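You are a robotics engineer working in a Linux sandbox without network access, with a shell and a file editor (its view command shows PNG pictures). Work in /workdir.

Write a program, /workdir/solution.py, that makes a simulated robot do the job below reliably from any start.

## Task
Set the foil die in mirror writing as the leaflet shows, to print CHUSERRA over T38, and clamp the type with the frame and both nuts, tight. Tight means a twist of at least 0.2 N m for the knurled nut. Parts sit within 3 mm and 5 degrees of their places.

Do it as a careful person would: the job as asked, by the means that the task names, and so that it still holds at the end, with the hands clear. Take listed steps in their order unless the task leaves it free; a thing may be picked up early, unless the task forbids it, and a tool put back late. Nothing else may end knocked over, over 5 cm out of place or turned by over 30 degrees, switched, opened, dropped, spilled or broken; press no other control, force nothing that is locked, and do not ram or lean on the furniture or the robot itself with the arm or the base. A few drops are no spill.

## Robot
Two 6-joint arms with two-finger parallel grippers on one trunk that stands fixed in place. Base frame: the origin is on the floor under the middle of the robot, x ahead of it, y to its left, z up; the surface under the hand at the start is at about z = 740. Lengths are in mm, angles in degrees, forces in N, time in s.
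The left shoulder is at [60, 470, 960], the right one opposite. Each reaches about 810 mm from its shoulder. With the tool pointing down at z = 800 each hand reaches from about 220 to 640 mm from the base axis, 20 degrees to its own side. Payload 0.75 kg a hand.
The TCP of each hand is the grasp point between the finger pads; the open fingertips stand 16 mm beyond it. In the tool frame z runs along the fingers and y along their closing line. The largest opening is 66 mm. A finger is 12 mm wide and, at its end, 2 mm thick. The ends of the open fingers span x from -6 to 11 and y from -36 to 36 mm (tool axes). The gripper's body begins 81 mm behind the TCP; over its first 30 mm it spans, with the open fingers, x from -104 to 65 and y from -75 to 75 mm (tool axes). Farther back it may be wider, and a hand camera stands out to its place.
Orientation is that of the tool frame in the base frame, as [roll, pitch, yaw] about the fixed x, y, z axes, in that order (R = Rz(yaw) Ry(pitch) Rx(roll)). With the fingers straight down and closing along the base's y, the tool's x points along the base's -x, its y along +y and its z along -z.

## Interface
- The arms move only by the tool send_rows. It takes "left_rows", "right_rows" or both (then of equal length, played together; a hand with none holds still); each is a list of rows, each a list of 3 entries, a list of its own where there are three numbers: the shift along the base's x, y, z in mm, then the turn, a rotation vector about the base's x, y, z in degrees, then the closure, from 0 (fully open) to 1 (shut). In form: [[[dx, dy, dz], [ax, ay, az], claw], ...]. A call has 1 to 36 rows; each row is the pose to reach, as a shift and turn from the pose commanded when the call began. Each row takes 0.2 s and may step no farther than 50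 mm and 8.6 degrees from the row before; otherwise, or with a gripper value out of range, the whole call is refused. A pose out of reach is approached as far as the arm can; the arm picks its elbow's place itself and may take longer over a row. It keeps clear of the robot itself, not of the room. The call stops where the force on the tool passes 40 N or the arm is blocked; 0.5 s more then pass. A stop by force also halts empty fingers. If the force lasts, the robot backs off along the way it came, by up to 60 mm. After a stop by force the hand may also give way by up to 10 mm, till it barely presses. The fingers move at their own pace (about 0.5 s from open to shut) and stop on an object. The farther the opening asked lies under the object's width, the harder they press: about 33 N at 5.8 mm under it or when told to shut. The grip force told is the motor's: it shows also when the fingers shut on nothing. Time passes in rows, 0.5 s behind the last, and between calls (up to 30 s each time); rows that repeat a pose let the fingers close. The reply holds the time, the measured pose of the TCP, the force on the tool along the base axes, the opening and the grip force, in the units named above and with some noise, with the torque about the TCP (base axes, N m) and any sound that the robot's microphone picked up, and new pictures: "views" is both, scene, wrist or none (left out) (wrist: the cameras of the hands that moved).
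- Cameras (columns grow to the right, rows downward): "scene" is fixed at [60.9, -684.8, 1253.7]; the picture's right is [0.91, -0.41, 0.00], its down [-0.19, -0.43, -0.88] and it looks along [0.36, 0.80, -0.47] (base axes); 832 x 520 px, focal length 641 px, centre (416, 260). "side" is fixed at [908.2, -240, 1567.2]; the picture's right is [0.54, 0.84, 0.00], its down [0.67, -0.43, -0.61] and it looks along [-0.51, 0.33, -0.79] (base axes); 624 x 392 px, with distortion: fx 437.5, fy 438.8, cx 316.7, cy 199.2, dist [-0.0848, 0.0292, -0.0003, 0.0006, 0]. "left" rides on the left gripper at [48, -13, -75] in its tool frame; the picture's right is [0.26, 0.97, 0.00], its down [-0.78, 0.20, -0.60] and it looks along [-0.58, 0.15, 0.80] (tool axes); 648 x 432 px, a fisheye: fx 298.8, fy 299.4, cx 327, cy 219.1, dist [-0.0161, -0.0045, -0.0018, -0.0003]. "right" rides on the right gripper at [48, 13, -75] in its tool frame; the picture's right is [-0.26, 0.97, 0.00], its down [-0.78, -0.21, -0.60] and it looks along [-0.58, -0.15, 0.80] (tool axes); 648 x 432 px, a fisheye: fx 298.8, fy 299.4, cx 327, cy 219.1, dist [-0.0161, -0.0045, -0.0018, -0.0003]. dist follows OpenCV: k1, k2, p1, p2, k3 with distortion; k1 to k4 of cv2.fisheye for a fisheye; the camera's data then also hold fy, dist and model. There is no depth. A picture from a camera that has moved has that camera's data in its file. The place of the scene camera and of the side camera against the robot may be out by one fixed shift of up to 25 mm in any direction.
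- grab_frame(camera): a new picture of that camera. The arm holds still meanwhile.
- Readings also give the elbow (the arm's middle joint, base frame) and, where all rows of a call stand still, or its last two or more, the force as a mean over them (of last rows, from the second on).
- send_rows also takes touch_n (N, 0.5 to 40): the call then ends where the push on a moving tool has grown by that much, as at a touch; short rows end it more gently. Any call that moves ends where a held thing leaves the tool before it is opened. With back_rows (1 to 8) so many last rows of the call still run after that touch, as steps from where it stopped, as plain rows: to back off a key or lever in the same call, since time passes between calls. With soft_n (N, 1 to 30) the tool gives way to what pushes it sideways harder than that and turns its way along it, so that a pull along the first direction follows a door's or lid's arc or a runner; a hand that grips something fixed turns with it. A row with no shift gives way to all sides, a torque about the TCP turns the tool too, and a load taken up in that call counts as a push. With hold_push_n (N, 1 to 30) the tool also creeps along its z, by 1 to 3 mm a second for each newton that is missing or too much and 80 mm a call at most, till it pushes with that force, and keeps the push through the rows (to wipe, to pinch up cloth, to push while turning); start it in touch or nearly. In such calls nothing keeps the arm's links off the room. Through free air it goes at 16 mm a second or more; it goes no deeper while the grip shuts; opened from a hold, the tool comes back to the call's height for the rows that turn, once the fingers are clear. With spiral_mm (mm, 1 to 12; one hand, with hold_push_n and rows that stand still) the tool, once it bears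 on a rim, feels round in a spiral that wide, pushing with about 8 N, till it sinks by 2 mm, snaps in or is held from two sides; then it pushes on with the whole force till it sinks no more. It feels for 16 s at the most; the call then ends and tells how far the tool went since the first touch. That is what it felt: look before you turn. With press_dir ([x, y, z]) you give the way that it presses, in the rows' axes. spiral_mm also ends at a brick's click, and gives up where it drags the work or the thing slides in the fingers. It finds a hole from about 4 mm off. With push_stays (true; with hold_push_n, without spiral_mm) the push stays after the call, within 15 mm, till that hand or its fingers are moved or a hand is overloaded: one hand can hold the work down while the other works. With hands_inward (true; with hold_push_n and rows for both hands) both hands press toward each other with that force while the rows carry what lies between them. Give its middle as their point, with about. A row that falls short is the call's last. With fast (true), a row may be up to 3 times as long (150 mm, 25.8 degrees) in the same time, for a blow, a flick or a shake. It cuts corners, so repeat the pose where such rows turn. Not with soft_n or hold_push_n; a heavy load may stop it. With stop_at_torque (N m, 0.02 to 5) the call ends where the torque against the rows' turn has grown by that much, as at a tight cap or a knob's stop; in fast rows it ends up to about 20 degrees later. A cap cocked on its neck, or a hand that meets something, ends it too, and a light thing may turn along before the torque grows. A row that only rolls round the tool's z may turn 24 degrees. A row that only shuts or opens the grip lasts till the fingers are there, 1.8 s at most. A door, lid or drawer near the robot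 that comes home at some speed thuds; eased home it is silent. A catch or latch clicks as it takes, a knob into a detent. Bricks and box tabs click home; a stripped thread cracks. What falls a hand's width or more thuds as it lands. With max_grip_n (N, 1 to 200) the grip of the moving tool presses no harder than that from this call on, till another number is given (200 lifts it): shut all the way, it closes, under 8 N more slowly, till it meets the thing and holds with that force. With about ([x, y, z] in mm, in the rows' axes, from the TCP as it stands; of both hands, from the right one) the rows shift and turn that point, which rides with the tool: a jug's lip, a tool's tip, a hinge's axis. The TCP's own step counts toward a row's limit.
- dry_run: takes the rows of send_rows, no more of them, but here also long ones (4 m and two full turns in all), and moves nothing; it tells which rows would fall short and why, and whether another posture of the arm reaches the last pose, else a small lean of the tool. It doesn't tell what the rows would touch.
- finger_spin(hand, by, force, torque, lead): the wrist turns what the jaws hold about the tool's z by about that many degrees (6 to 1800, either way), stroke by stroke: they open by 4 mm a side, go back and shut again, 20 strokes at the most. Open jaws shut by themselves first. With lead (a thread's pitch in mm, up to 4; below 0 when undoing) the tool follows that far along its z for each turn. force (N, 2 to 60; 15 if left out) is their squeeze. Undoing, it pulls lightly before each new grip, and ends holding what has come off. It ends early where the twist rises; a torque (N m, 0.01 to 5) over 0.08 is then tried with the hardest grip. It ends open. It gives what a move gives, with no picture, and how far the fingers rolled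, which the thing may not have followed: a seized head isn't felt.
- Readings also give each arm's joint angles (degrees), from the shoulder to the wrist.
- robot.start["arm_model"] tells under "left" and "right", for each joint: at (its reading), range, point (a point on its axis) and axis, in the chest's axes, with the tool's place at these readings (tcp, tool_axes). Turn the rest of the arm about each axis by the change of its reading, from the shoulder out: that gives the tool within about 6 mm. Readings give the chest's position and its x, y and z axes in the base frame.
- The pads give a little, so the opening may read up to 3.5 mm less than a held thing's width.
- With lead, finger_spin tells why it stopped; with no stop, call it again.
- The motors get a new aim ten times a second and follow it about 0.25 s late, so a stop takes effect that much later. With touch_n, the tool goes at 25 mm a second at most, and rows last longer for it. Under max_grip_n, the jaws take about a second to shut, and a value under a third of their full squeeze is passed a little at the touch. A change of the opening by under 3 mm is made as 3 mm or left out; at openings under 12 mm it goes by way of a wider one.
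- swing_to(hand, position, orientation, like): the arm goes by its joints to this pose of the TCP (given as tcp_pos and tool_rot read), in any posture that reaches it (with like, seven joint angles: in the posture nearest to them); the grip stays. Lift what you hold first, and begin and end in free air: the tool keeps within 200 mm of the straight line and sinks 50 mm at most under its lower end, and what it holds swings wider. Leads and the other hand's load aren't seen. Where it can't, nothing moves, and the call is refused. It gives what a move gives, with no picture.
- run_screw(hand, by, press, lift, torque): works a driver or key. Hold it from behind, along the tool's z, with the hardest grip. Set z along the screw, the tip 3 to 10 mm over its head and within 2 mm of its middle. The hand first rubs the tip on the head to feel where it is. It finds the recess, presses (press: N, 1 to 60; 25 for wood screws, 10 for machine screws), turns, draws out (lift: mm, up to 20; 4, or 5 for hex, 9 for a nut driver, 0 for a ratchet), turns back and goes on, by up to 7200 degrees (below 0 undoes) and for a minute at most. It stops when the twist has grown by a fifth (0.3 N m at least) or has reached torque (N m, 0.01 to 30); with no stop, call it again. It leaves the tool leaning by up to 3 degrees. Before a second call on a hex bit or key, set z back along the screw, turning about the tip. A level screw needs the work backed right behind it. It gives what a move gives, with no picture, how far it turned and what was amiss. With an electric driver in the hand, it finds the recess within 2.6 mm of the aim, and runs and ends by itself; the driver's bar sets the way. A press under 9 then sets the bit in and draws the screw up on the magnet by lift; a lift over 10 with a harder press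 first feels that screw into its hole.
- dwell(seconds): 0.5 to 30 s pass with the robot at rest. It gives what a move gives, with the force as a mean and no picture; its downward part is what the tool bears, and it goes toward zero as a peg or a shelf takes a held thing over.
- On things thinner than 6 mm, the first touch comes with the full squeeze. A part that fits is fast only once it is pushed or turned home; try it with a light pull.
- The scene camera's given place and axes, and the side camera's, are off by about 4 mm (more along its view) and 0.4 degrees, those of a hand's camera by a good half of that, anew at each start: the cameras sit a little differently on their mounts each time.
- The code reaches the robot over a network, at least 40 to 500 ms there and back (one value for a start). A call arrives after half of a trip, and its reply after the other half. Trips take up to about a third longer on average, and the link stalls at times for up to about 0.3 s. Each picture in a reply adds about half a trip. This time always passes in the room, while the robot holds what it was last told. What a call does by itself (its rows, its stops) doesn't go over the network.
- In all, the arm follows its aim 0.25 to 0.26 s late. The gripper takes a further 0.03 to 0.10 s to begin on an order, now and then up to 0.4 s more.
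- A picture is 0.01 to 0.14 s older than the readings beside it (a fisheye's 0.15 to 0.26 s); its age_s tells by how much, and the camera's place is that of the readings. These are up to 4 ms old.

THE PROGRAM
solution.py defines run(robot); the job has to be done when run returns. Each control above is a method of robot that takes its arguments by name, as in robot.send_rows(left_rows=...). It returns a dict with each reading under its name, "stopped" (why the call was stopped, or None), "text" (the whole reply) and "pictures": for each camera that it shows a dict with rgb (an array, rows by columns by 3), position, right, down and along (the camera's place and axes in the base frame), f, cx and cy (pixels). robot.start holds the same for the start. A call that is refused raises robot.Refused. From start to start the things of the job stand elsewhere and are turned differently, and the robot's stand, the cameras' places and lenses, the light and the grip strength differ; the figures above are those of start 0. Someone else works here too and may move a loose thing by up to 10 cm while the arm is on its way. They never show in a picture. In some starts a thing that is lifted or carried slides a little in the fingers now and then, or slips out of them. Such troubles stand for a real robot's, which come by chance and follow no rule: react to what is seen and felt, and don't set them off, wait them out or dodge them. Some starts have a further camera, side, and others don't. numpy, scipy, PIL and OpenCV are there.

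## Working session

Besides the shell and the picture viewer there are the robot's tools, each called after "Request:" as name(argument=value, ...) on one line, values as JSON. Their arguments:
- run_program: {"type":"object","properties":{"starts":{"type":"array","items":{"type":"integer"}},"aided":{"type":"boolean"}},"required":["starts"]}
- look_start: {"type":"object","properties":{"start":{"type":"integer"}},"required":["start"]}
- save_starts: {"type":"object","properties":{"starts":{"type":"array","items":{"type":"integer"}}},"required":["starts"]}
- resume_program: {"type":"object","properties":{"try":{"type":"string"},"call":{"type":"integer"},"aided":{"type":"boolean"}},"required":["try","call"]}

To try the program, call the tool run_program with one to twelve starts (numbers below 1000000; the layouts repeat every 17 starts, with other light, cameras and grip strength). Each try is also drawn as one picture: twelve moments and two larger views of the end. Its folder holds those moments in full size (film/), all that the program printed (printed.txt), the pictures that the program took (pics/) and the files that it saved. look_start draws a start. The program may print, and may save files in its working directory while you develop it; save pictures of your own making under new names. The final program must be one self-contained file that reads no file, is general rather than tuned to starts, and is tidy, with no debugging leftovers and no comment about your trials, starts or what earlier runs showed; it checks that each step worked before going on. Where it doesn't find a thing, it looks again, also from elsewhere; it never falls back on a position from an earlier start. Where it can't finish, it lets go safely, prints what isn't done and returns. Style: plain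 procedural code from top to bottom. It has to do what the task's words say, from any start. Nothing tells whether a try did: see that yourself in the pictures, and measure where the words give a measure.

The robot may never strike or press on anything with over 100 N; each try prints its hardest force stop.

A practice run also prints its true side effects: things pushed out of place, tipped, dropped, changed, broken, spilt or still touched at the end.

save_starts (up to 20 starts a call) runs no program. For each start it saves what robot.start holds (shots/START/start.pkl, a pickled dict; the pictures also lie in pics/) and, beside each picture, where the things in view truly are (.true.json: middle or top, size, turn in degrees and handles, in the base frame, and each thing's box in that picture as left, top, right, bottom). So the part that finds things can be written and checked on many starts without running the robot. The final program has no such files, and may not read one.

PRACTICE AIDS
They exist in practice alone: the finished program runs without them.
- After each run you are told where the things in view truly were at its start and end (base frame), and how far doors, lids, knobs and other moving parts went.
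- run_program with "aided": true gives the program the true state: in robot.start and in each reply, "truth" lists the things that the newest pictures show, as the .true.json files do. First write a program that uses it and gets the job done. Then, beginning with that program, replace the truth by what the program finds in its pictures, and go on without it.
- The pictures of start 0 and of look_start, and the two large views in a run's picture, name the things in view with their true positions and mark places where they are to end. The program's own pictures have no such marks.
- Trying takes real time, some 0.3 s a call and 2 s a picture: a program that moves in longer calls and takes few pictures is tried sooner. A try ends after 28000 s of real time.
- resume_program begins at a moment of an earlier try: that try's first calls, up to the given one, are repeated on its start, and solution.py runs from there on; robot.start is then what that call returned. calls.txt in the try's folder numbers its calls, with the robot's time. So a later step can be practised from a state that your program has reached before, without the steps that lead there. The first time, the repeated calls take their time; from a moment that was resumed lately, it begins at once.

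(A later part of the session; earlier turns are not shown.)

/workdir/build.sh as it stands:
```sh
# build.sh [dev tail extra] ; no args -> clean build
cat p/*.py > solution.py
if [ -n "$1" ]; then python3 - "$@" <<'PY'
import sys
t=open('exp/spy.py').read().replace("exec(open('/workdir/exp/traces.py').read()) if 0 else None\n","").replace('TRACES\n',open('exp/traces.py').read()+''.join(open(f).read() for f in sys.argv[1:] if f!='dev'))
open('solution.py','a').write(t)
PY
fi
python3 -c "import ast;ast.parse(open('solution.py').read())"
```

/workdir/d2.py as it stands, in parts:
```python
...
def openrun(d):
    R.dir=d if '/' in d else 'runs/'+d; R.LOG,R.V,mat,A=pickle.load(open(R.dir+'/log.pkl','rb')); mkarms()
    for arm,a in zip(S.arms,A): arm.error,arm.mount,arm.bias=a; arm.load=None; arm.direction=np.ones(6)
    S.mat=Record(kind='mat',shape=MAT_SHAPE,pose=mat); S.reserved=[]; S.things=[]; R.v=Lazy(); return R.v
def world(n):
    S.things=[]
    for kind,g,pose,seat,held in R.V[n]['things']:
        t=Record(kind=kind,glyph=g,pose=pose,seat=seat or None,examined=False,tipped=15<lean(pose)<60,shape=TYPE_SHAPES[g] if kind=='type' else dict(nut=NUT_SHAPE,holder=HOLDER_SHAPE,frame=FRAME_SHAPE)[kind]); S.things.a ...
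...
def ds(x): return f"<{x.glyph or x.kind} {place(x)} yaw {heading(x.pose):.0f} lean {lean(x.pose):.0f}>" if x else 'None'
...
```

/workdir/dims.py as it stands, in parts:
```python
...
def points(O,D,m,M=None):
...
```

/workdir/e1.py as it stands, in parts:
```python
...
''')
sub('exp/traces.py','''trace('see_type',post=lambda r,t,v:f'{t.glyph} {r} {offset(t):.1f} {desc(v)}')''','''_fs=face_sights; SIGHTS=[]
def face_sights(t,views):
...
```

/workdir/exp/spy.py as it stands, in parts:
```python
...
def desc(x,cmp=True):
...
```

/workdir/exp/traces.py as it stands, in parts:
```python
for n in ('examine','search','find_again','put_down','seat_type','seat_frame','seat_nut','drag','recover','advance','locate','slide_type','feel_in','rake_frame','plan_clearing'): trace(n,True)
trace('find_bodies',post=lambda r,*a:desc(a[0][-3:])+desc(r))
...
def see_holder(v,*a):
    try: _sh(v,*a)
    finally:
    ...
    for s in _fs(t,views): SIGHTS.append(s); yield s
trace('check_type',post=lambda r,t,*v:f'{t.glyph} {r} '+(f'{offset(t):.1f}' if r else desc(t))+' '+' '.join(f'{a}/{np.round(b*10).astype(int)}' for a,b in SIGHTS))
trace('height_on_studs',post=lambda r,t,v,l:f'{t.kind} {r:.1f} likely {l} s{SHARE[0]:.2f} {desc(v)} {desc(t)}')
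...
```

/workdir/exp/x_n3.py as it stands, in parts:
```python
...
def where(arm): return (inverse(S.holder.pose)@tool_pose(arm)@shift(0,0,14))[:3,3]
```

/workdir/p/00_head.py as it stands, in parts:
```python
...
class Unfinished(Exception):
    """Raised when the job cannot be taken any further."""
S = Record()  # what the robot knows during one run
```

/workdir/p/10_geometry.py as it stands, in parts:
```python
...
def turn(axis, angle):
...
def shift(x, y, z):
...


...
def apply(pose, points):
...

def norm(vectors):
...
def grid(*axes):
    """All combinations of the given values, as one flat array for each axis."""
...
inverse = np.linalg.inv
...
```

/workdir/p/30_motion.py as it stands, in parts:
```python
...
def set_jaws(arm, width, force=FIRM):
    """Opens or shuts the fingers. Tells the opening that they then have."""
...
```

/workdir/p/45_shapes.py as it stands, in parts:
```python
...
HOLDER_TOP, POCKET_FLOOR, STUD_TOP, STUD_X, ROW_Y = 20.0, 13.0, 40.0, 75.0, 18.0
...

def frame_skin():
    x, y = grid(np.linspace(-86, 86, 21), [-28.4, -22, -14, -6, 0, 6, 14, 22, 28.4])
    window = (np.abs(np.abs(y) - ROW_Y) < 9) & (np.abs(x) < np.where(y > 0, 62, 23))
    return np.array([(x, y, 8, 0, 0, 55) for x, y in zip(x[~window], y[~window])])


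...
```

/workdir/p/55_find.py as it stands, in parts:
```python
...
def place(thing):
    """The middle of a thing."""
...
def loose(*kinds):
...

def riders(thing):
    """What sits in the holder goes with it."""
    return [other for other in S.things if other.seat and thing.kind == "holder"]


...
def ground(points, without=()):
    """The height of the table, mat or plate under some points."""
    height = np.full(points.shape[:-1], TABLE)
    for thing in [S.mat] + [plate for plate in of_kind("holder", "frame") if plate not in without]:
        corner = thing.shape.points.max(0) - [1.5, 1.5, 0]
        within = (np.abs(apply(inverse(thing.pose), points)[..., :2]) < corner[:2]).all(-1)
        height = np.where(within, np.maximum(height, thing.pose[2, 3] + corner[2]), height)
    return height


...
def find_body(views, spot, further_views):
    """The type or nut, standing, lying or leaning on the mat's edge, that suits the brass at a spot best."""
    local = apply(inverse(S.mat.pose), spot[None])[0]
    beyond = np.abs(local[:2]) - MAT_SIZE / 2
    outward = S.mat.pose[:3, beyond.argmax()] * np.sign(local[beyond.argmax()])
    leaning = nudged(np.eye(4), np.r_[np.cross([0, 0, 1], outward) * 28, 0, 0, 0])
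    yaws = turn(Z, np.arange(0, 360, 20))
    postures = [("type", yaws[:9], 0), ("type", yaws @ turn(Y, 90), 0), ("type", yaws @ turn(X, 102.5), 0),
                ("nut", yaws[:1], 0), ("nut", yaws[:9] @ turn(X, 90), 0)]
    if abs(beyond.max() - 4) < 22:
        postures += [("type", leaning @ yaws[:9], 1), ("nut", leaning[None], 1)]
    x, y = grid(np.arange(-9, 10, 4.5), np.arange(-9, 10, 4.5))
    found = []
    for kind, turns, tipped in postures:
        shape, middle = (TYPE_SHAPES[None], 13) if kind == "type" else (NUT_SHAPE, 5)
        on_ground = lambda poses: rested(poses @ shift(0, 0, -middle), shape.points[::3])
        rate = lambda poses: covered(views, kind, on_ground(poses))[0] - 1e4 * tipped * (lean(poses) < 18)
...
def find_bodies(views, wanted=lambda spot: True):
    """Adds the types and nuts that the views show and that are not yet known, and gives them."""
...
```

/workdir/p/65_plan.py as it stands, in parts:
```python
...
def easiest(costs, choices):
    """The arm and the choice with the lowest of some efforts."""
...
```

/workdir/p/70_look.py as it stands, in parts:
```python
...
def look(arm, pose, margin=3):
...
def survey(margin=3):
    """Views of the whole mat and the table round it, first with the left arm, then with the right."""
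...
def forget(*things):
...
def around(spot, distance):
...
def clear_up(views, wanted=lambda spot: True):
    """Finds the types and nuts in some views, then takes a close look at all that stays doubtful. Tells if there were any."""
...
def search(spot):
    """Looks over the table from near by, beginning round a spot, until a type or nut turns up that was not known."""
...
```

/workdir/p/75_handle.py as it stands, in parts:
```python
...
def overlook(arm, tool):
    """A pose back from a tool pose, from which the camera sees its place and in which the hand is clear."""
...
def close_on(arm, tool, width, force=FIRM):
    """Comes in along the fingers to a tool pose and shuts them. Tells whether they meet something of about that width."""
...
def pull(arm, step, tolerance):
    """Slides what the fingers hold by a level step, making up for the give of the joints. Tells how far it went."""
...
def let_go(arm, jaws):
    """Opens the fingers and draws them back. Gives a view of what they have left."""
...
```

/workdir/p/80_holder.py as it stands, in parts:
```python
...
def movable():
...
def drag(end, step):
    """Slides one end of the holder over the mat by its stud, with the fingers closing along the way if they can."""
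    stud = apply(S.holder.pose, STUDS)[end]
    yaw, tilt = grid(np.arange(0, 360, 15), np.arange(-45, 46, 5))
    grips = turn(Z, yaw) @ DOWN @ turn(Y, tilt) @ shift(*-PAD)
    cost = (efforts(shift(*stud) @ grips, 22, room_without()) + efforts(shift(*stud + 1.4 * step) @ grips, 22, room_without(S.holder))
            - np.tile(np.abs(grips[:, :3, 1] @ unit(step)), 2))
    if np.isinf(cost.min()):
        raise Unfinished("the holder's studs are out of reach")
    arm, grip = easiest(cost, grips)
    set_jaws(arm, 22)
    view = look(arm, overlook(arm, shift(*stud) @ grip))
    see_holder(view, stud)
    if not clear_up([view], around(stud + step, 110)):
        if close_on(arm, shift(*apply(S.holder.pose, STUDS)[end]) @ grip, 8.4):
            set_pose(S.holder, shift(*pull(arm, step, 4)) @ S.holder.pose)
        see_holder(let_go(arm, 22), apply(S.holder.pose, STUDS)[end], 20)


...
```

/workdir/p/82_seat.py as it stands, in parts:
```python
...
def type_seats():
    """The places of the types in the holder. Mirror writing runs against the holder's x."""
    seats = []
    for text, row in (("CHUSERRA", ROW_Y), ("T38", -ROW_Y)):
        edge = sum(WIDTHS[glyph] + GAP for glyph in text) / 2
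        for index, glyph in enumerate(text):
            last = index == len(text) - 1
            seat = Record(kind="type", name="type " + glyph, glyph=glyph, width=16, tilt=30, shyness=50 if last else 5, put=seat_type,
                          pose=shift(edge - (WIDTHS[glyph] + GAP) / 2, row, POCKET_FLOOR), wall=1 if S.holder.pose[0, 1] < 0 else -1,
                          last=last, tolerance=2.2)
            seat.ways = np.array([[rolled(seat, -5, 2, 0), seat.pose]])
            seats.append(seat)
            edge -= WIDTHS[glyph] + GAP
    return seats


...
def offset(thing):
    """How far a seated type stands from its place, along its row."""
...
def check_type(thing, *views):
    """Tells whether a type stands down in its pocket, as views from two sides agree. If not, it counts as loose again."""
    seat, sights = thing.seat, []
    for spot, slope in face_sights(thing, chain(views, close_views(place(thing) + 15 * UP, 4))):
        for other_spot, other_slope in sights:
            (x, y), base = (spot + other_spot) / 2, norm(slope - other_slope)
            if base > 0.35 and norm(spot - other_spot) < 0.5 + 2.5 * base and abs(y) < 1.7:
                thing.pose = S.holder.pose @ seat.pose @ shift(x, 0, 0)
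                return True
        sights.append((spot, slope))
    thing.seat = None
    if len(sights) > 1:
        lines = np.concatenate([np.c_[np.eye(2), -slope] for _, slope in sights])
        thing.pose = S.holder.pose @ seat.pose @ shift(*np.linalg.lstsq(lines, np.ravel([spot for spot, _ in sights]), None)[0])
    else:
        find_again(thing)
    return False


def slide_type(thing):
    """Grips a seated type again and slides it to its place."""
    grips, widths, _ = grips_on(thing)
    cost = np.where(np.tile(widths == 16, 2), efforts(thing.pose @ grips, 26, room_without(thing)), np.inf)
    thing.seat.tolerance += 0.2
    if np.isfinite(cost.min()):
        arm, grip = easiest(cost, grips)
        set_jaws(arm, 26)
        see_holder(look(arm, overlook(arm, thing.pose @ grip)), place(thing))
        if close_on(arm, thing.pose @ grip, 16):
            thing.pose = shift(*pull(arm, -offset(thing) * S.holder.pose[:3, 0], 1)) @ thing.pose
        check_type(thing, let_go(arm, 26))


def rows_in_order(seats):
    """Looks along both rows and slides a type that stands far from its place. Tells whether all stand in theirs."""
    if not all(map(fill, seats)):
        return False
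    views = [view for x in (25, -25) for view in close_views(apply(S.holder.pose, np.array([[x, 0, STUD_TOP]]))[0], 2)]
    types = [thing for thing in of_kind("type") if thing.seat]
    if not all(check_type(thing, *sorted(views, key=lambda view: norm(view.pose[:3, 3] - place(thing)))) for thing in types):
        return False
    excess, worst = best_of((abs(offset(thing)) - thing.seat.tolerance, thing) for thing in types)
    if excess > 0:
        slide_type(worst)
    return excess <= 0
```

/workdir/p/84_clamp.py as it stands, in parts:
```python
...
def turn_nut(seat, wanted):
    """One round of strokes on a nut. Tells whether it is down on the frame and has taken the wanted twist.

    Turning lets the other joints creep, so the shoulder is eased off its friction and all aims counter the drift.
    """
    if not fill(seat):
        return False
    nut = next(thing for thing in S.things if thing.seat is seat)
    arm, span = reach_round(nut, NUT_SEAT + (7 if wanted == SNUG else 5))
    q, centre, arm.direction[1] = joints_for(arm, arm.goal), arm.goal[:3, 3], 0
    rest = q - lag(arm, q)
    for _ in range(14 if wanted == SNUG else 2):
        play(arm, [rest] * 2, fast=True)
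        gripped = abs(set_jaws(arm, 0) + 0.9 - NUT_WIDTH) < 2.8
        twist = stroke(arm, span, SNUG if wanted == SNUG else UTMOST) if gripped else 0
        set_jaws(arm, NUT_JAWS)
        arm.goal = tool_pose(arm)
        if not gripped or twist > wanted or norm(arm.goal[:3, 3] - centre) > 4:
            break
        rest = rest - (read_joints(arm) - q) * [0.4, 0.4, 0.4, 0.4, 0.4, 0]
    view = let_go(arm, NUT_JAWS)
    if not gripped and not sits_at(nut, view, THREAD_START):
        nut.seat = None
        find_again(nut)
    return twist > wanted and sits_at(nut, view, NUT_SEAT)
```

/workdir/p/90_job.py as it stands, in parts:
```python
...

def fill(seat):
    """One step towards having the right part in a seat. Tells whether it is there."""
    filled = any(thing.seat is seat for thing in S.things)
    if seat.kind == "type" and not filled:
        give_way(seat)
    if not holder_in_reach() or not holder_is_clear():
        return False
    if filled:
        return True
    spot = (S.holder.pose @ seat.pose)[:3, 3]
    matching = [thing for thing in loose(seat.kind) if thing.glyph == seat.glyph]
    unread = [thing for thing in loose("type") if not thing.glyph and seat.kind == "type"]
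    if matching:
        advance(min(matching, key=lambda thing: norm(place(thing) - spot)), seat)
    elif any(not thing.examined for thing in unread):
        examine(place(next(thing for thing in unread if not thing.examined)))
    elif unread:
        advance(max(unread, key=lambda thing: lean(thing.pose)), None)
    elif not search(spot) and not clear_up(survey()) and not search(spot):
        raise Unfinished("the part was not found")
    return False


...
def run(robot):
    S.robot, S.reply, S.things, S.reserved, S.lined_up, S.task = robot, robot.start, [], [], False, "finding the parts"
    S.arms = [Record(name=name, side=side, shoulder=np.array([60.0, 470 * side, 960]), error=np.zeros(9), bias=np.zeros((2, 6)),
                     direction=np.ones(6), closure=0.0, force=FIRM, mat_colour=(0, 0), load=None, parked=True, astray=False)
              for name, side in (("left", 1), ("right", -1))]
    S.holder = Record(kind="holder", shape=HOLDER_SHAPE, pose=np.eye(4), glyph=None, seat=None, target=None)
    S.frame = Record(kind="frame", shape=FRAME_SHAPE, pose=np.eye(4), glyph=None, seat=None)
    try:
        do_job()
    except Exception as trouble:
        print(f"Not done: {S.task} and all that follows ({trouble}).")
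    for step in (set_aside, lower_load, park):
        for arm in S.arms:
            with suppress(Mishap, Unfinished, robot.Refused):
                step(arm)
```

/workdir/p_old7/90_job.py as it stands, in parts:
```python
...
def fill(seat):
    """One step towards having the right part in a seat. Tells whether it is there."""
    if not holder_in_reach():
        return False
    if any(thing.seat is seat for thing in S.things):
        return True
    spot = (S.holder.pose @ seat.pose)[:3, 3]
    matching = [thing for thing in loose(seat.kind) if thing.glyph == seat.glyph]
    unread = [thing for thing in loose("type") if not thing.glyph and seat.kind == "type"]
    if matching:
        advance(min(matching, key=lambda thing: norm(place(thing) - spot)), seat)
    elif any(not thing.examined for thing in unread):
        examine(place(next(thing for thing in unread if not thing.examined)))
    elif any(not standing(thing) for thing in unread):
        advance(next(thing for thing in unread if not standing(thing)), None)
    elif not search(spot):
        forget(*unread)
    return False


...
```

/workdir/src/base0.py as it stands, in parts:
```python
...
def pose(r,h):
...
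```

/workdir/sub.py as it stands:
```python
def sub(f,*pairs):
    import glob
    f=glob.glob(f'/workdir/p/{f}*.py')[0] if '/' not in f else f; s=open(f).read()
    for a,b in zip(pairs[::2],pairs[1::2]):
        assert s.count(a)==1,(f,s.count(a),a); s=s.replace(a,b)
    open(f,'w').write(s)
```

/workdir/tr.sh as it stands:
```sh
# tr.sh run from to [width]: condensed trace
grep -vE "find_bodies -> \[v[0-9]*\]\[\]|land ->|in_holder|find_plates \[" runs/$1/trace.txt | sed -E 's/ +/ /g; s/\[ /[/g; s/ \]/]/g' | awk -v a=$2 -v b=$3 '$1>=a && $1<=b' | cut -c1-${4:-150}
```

```bash
cd /workdir && bash tr.sh 026_start16 384 2000 200 | grep -vE "check_type -> . True|see_holder|plan_move|still_there -> True|see_load|put_down|pick -> True|locate|find_plate" | head -70
```

```text
 384 2463 find_again <S [398.1 -131.1 762.] yaw -92.2 lean 1>
 384 2463 examine [398.1 -131.1 761.]
 387 2477 find_bodies -> [v131 v132 v133][] 
 387 2477 search [398.1 -131.1 758.]
 389 2484 find_bodies -> [v134 v135][] 
 389 2484 examine [442.2 -132.1 755.]
 393 2504 find_bodies -> [v136 v137 v138][<type [447.3 -136.9 758.5] yaw 89.8 lean 103 |S d[11.3 -0.9 -3.5] yaw -91 tilt 180>] 
 393 2504 find_again <holder [384.4 -116.4 768.] yaw -89.6 lean 0 |holder d[-0.6 0.6 -0.] yaw -90 tilt 0>
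 396 2517 advance <C [462.9 -186.3 762.] yaw -91.5 lean 0 |C d[-0.1 0.7 -0.] yaw -90 tilt 0> seat type C
 405 2546 seat_type right seat type C 0
 418 2586 advance <H [342.4 -314.1 762.] yaw -151.3 lean 0 |H d[0.4 -0.1 0.] yaw -151 tilt 0> seat type H
 423 2601 seat_type right seat type H 0
 440 2659 advance <U [461.2 -139.7 762.] yaw -149.6 lean 0 |U d[0.2 0.3 -0.] yaw -150 tilt 0> seat type U
 451 2692 seat_type right seat type U 0
 467 2745 advance <type [447.3 -136.9 758.5] yaw 89.8 lean 103 |S d[13.3 -0.9 -3.5] yaw -91 tilt 180> None
 468 2755 still_there -> False v154 <type [449.1 -136.5 758.5] yaw 84.3 lean 103 |S d[15.1 -0.5 -3.5] yaw -91 tilt 180> 
 468 2755 find_again <type [449.1 -136.5 758.5] yaw 84.3 lean 103 |S d[15.1 -0.5 -3.5] yaw -91 tilt 180>
 468 2755 examine [448.1 -136.4 758.7]
 472 2775 find_bodies -> [v155 v156 v157][] 
 472 2775 search [448.1 -136.4 758.]
 474 2786 find_bodies -> [v158 v159][<type [418.4 -139.4 774.5] yaw -25.6 lean 90 |U d[15.4 -2.4 -0.5] yaw -89 tilt 0>] 
 474 2786 examine [417.4 -139.6 774.5]
 478 2804 find_bodies -> [v160 v161 v162][] 
 480 2813 find_bodies -> [v163 v164][<type [417.6 -140.3 777.9] yaw 90.9 lean 103 |U d[14.6 -3.3 2.9] yaw -89 tilt 0>] 
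 480 2813 examine [416.6 -140.3 778.1]
 483 2828 find_bodies -> [v165 v166 v167][<type [438.1 -135.3 762.] yaw 81.4 lean 0 |S d[4.1 0.7 -0.] yaw -91 tilt 180>] 
 483 2828 pick -> False width 25.9 (53s)
 483 2828 advance <type [440.7 -339.8 755.] yaw 113.2 lean 90 |E d[0.7 -1.8 -3.] yaw 0 tilt 103> None
 484 2835 still_there -> False v168 <type [440.8 -338.9 755.] yaw 67.3 lean 90 |E d[0.8 -0.9 -3.] yaw 0 tilt 103> 
 484 2835 find_again <type [440.8 -338.9 755.] yaw 67.3 lean 90 |E d[0.8 -0.9 -3.] yaw 0 tilt 103>
 484 2835 examine [440.7 -339.9 755.]
 487 2856 find_bodies -> [v169 v170 v171][<type [440.3 -338. 758.4] yaw 178.4 lean 103 |E d[0.3 0. 0.4] yaw 0 tilt 103>] 
 487 2856 pick -> False width 25.9 (17s)
 487 2856 advance <type [440.3 -338. 758.4] yaw 178.4 lean 103 |E d[0.3 0. 0.4] yaw 0 tilt 103> None
 502 2906 advance <type [438.1 -135.3 762.] yaw 81.4 lean 0 |S d[4.1 0.7 -0.] yaw -91 tilt 180> None
 509 2927 STOPPED stopped in row 11 (right hand): the held thing left the tool; the commanded pose is now the measured one
 509 2930 pick raises Mishap('stopped in row 11 (right hand): the held thing left the tool; the commanded pose is now the measured one')
 509 2930 advance raises Mishap('stopped in row 11 (right hand): the held thing left the tool; the commanded pose is now the measured one')
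 509 2930 recover
 514 2937 find_again <type [437.4 -138.3 762.] yaw 81.9 lean 0 |S d[2.4 1.7 -0.] yaw -99 tilt 180>
 514 2937 examine [437.4 -138.3 761.]
 517 2949 find_bodies -> [v176 v177 v178][] 
 517 2949 search [437.4 -138.3 758.]
 519 2960 find_bodies -> [v179 v180][<type [422.5 -138. 778.] yaw -100.3 lean 103 |U d[19.5 -1. 3.] yaw -89 tilt 0>] 
 519 2960 examine [423.4 -138.1 778.2]
 522 2972 find_bodies -> [v181 v182 v183][<nut [434.9 -139.8 766.2] yaw -9.6 lean 90>] 
 522 2972 find_again <holder [384.5 -116.4 767.5] yaw -89.7 lean 0 |holder d[-0.5 0.6 -0.5] yaw -90 tilt 0>
 525 2984 advance <nut [434.9 -139.8 766.2] yaw -9.6 lean 90> None
 543 3049 search [402.6 -123.5 761.]
 546 3062 find_bodies -> [v190 v191][] 
 548 3072 find_bodies -> [v192 v193][] 
 550 3082 find_bodies -> [v194 v195][] 
 552 3089 find_bodies -> [v196 v197][] 
 555 3102 find_bodies -> [v198 v199][] 
 558 3114 find_bodies -> [v200 v201][] 
 560 3124 find_bodies -> [v202 v203][] 
 565 3149 find_bodies -> [v204 v205][] 
 568 3161 find_bodies -> [v206 v207][] 
 571 3176 find_bodies -> [v208 v209][] 
 574 3189 find_bodies -> [v210 v211][] 
 577 3201 find_bodies -> [v212 v213][] 
 580 3212 find_bodies -> [v214 v215][] 
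 582 3221 find_bodies -> [v216 v217][] 
 585 3234 find_bodies -> [v218 v219][] 
 587 3243 find_bodies -> [v220 v221][] 
 590 3255 find_bodies -> [v222 v223][] 
 593 3266 find_bodies -> [v224 v225][] 
 596 3278 find_bodies -> [v226 v227][] 
 598 3287 find_bodies -> [v228 v229][] 
 601 3300 find_bodies -> [v230 v231][] 
```

```bash
cd /workdir && python3 - <<'EOF'
from sub import sub
sub('45','''def frame_skin():
    x, y = grid(np.linspace(-86, 86, 21), [-28.4, -22, -14, -6, 0, 6, 14, 22, 28.4])
    window = (np.abs(np.abs(y) - ROW_Y) < 9) & (np.abs(x) < np.where(y > 0, 62, 23))
    return np.array([(x, y, 8, 0, 0, 55) for x, y in zip(x[~window], y[~window])])
''','''def in_rows(points, width):
    """Which points of the holder or the frame lie in one of the two rows, taken to be so wide."""
    x, y = points[..., 0], points[..., 1]
    return (np.abs(np.abs(y) - ROW_Y) < width / 2) & (np.abs(x) < np.where(y > 0, 61, 23))


def frame_skin():
    patches = np.stack(grid(np.linspace(-86, 86, 21), [-28.4, -22, -14, -6, 0, 6, 14, 22, 28.4], 8, 0, 0, 55), 1)
    return patches[~in_rows(patches, 18)]
''')
sub('55','''        corner = thing.shape.points.max(0) - [1.5, 1.5, 0]
        within = (np.abs(apply(inverse(thing.pose), points)[..., :2]) < corner[:2]).all(-1)
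        height = np.where(within, np.maximum(height, thing.pose[2, 3] + corner[2]), height)''',
'''        corner, local = thing.shape.points.max(0) - [1.5, 1.5, 0], apply(inverse(thing.pose), points)
        top = thing.pose[2, 3] + (corner[2] if thing is S.mat else np.where(in_rows(local, 29), POCKET_FLOOR * (thing is S.holder), corner[2]))
        height = np.where((np.abs(local[..., :2]) < corner[:2]).all(-1), np.maximum(height, top), height)''') if 0 else None
sub('55','''        corner = thing.shape.points.max(0) - [1.5, 1.5, 0]
        within = (np.abs(apply(inverse(thing.pose), points)[..., :2]) < corner[:2]).all(-1)
        height = np.where(within, np.maximum(height, thing.pose[2, 3] + corner[2]), height)''',
'''        corner, local = thing.shape.points.max(0) - [1.5, 1.5, 0], apply(inverse(thing.pose), points)
        top = np.where(in_rows(local, 29), POCKET_FLOOR, HOLDER_TOP) if thing.kind == "holder" else corner[2]
        height = np.where((np.abs(local[..., :2]) < corner[:2]).all(-1), np.maximum(height, thing.pose[2, 3] + top), height)''',
'''                ("nut", yaws[:1], 0),''','''                ("type", yaws[:9] @ turn(X, 180), 0), ("nut", yaws[:1], 0),''')
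sub('82',
'last=last, tolerance=2.2)','last=last, tolerance=2.2, crooked=0)',
'''    """Tells whether a type stands down in its pocket, as views from two sides agree. If not, it counts as loose again."""''',
'''    """Tells whether a type stands upright and down in its pocket, as views from two sides agree.

    If it only leans, its seat is marked as crooked. Otherwise, or the third time that it leans, it counts as loose again.
    """''',
'''and abs(y) < 1.7:
                thing.pose = S.holder.pose @ seat.pose @ shift(x, 0, 0)
                return True
        sights.append((spot, slope))
    thing.seat = None
''','''and abs(y) < (4.5 if seat.crooked < 2 else 1.7):
                thing.pose, seat.crooked = S.holder.pose @ seat.pose @ shift(x, 0, 0), (seat.crooked + 1) * (abs(y) > 1.7)
                return not seat.crooked
        sights.append((spot, slope))
    thing.seat, seat.crooked = None, 0
''',
'''def slide_type(thing):
    """Grips a seated type again and slides it to its place."""''','''def adjust_type(thing):
    """Grips a seated type again, which rights it, and slides it to its place."""''',
'''    thing.seat.tolerance += 0.2
    if np.isfinite(cost.min()):
        arm, grip = easiest(cost, grips)
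        set_jaws(arm, 26)
        see_holder(look(arm, overlook(arm, thing.pose @ grip)), place(thing))
        if close_on(arm, thing.pose @ grip, 16):
            thing.pose = shift(*pull(arm, -offset(thing) * S.holder.pose[:3, 0], 1)) @ thing.pose
        check_type(thing, let_go(arm, 26))
''','''    if np.isinf(cost.min()):
        return check_type(thing)
    arm, grip = easiest(cost, grips)
    set_jaws(arm, 26)
    see_holder(look(arm, overlook(arm, thing.pose @ grip)), place(thing))
    if close_on(arm, thing.pose @ grip, 16) and not thing.seat.crooked:
        pull(arm, -offset(thing) * S.holder.pose[:3, 0], 1)
    return check_type(thing, let_go(arm, 26))
''',
'''        slide_type(worst)
''','''        worst.seat.tolerance += 0.2
        adjust_type(worst)
''')
sub('90',
'''    filled = any(thing.seat is seat for thing in S.things)
    if seat.kind == "type" and not filled:''','''    part = part_in(seat)
    if seat.kind == "type" and not part:''',
'''    if filled:
        return True
''','''    if part:
        return seat.kind != "type" or not seat.crooked or adjust_type(part)
''',
'''    elif not search(spot) and not clear_up(survey()) and not search(spot):
        raise Unfinished("the part was not found")
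''','''    elif not search(spot):
        take_stock()
''',
'''def fill(seat):''','''def take_stock():
    """Finds out anew which types and nuts lie about, in case that one was taken for another."""
    S.surveys += 1
    if S.surveys > 3:
        raise Unfinished("the part was not found")
    views = survey()
    forget(*[thing for thing in movable() if thing is not S.frame])
    clear_up(views)


def fill(seat):''',
'''S.robot, S.reply, S.things, S.reserved, S.lined_up, S.task = robot, robot.start, [], [], False, "finding the parts"''',
'''S.robot, S.reply, S.task = robot, robot.start, "finding the parts"
    S.things, S.reserved, S.lined_up, S.surveys = [], [], False, 0''')
sub('55','''def riders(thing):''','''def part_in(seat):
    return next((thing for thing in S.things if thing.seat is seat), None)


def riders(thing):''')
sub('84','nut = next(thing for thing in S.things if thing.seat is seat)','nut = part_in(seat)')
sub('exp/traces.py',"'slide_type'","'adjust_type','take_stock'",
"(f'{offset(t):.1f}' if r else desc(t))","(f'{offset(t):.1f}' if r else ('CROOKED ' if t.seat else '')+desc(t))")
EOF
cat > t.py <<'EOF'
from d2 import *
v=openrun('026_start16')
for ns,spot in (([106,107,108],(403,-140,778)),([116,117,118],(400,-153,775)),([136,137,138],(442,-132,755)),([155,156,157],(448,-136,758)),([176,177,178],(437,-138,760)),([181,182,183],(423,-138,778)),([99,100,101],(400,-115,770))):
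    world(ns[-1]); spot=np.array(spot,float)
    forget(*[b for b in loose('type','nut') if around(spot,20)(place(b))])
    print(ns,[ds(b) for b in find_bodies([v[n] for n in ns],around(spot,35))])
    print('    truth',[(t['name'][7:9],t['centre'],t['yaw'],t['tilt']) for t in v[ns[-1]].truth if t['name'].endswith(' type') and norm((spot-t['centre'])[:2])<40])
EOF
python3 t.py; cat tbod.py | head -30
```

```text
[106, 107, 108] ['<H [ 402.98 -151.49  773.98] yaw -92 lean 0>']
    truth [('h ', [403.0, -152.0, 775.0], -92.0, 0), ('s ', [403.0, -130.0, 775.0], -90.0, 0), ('t ', [367.0, -130.0, 775.0], -90.0, 0)]
[116, 117, 118] ['<H [ 399.52 -153.89  773.96] yaw -91 lean 0>', '<S [ 402.96 -129.65  773.9 ] yaw -91 lean 0>']
    truth [('h ', [402.0, -154.0, 777.0], -90.0, 8), ('s ', [403.0, -130.0, 775.0], -90.0, 0)]
[136, 137, 138] ['<type [ 434.65 -134.01  762.75] yaw 88 lean 180>']
    truth [('u ', [461.0, -140.0, 762.0], -150.0, 0), ('s ', [436.0, -136.0, 762.0], -91.0, 180)]
[155, 156, 157] ['<type [ 433.06 -135.06  762.39] yaw 91 lean 180>']
    truth [('s ', [434.0, -136.0, 762.0], -91.0, 180)]
[176, 177, 178] ['<type [ 434.87 -137.78  762.65] yaw 81 lean 180>']
    truth [('h ', [403.0, -152.0, 775.0], -89.0, 0), ('u ', [403.0, -137.0, 775.0], -89.0, 0), ('s ', [435.0, -140.0, 762.0], -99.0, 180)]
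[181, 182, 183] ['<type [ 434.86 -137.85  762.56] yaw 81 lean 180>']
    truth [('c ', [403.0, -168.0, 775.0], -90.0, 0), ('h ', [403.0, -152.0, 775.0], -89.0, 0), ('u ', [403.0, -137.0, 775.0], -89.0, 0), ('s ', [435.0, -140.0, 762.0], -99.0, 180)]
[99, 100, 101] ['<type [410.78 -98.31 777.83] yaw -49 lean 103>']
    truth [('h ', [403.0, -152.0, 775.0], -92.0, 0), ('s ', [403.0, -130.0, 775.0], -90.0, 0), ('e ', [412.0, -98.0, 775.0], -48.0, 82), ('t ', [367.0, -130.0, 775.0], -90.0, 0), ('th', [367.0, -117.0, 775.0], -90.0, 0), ('ei', [367.0, -105.0, 775.0], -90.0, 0)]
from tsv import *
NAMES={'three':'3','eight':'8','six':'6'}
def tn(t):
    n=t['name']; return NAMES.get(n.split()[1],n.split()[1].upper()) if n.endswith(' type') else n.split()[-1]
def report(found,T):
    out=[]; T=[t for t in T if t['name'].endswith(' type') or tn(t)=='nut']; used=[]
    for b in found:
        t=min(T,key=lambda t:norm(place(b)-t['centre'])); d=norm(place(b)-t['centre'])
        if d>12: out.append('PHANTOM'+ds(b)); continue
        used.append(t)
        if (b.glyph or tn(t))!=tn(t) or (b.kind=='nut')!=(tn(t)=='nut') or abs(lean(b.pose)-t['tilt'])>7 or d>5 or (b.kind=='type' and not b.glyph and t['tilt']<45): out.append(f"{ds(b)}|{tn(t)} d{d:.0f} t{t['tilt']}")
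    return out+['MISSING %s %s t%s'%(tn(t),t['centre'],t['tilt']) for t in T if t not in used]
if __name__=='__main__':
  for run in sys.argv[1:]:
    V,T=survey_of(run); S.things=[]; t0=time.time()
    tm=[t for t in T if t['name']=='type board'][0]
    S.mat.pose=shift(tm['centre'][0]+4,tm['centre'][1]-6,MAT)
    calibrate_roughly(V); calibrate(V)
    S.holder = Record(kind="holder", shape=HOLDER_SHAPE, pose=np.eye(4), glyph=None, seat=None, target=None)
    S.frame = Record(kind="frame", shape=FRAME_SHAPE, pose=np.eye(4), glyph=None, seat=None)
    locate(S.holder,V); locate(S.frame,V)
    print(run,'mat',S.mat.pose[:2,3]-tm['centre'][:2],*report(find_bodies(V),T),'%.0fs'%(time.time()-t0),flush=True)
```

```bash
cd /workdir && (python3 tbod.py 024_start0 024_start2 024_start3 024_start7 024_start8 024_start9 024_start10 024_start12 > v/a.txt 2>&1 & python3 tbod.py 024_start13 024_start14 024_start15 024_start16 023_start1 023_start4 023_start6 023_start11 > v/b.txt 2>&1; wait); cat v/a.txt v/b.txt | cut -c1-260
```

```text
024_start0 mat [0.26 0.62] 29s
024_start2 mat [-0.41 -2.01] 25s
024_start3 mat [1.49 0.39] 24s
024_start7 mat [0.33 1.1 ] <type [515.16 253.52 758.68] yaw 102 lean 28>|R d2 t26 25s
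024_start8 mat [0.6  0.13] 25s
024_start9 mat [-0.25  0.67] 24s
024_start10 mat [-0.45  1.96] 28s
024_start12 mat [1.16 1.15] 29s
024_start13 mat [ 0.71 -2.03] 30s
024_start14 mat [-0.25 -0.31] 24s
024_start15 mat [-0.56 -0.08] 28s
024_start16 mat [0.08 0.68] 25s
023_start1 mat [ 0.15 -1.32] <type [ 497.36 -355.72  757.27] yaw 153 lean 31>|A d2 t32 26s
023_start4 mat [ 0.07 -0.85] 24s
023_start6 mat [0.64 0.54] 28s
023_start11 mat [1.13 0.63] 25s
```

```bash
cd /workdir && bash build.sh dev
```

```text
(no output)
```

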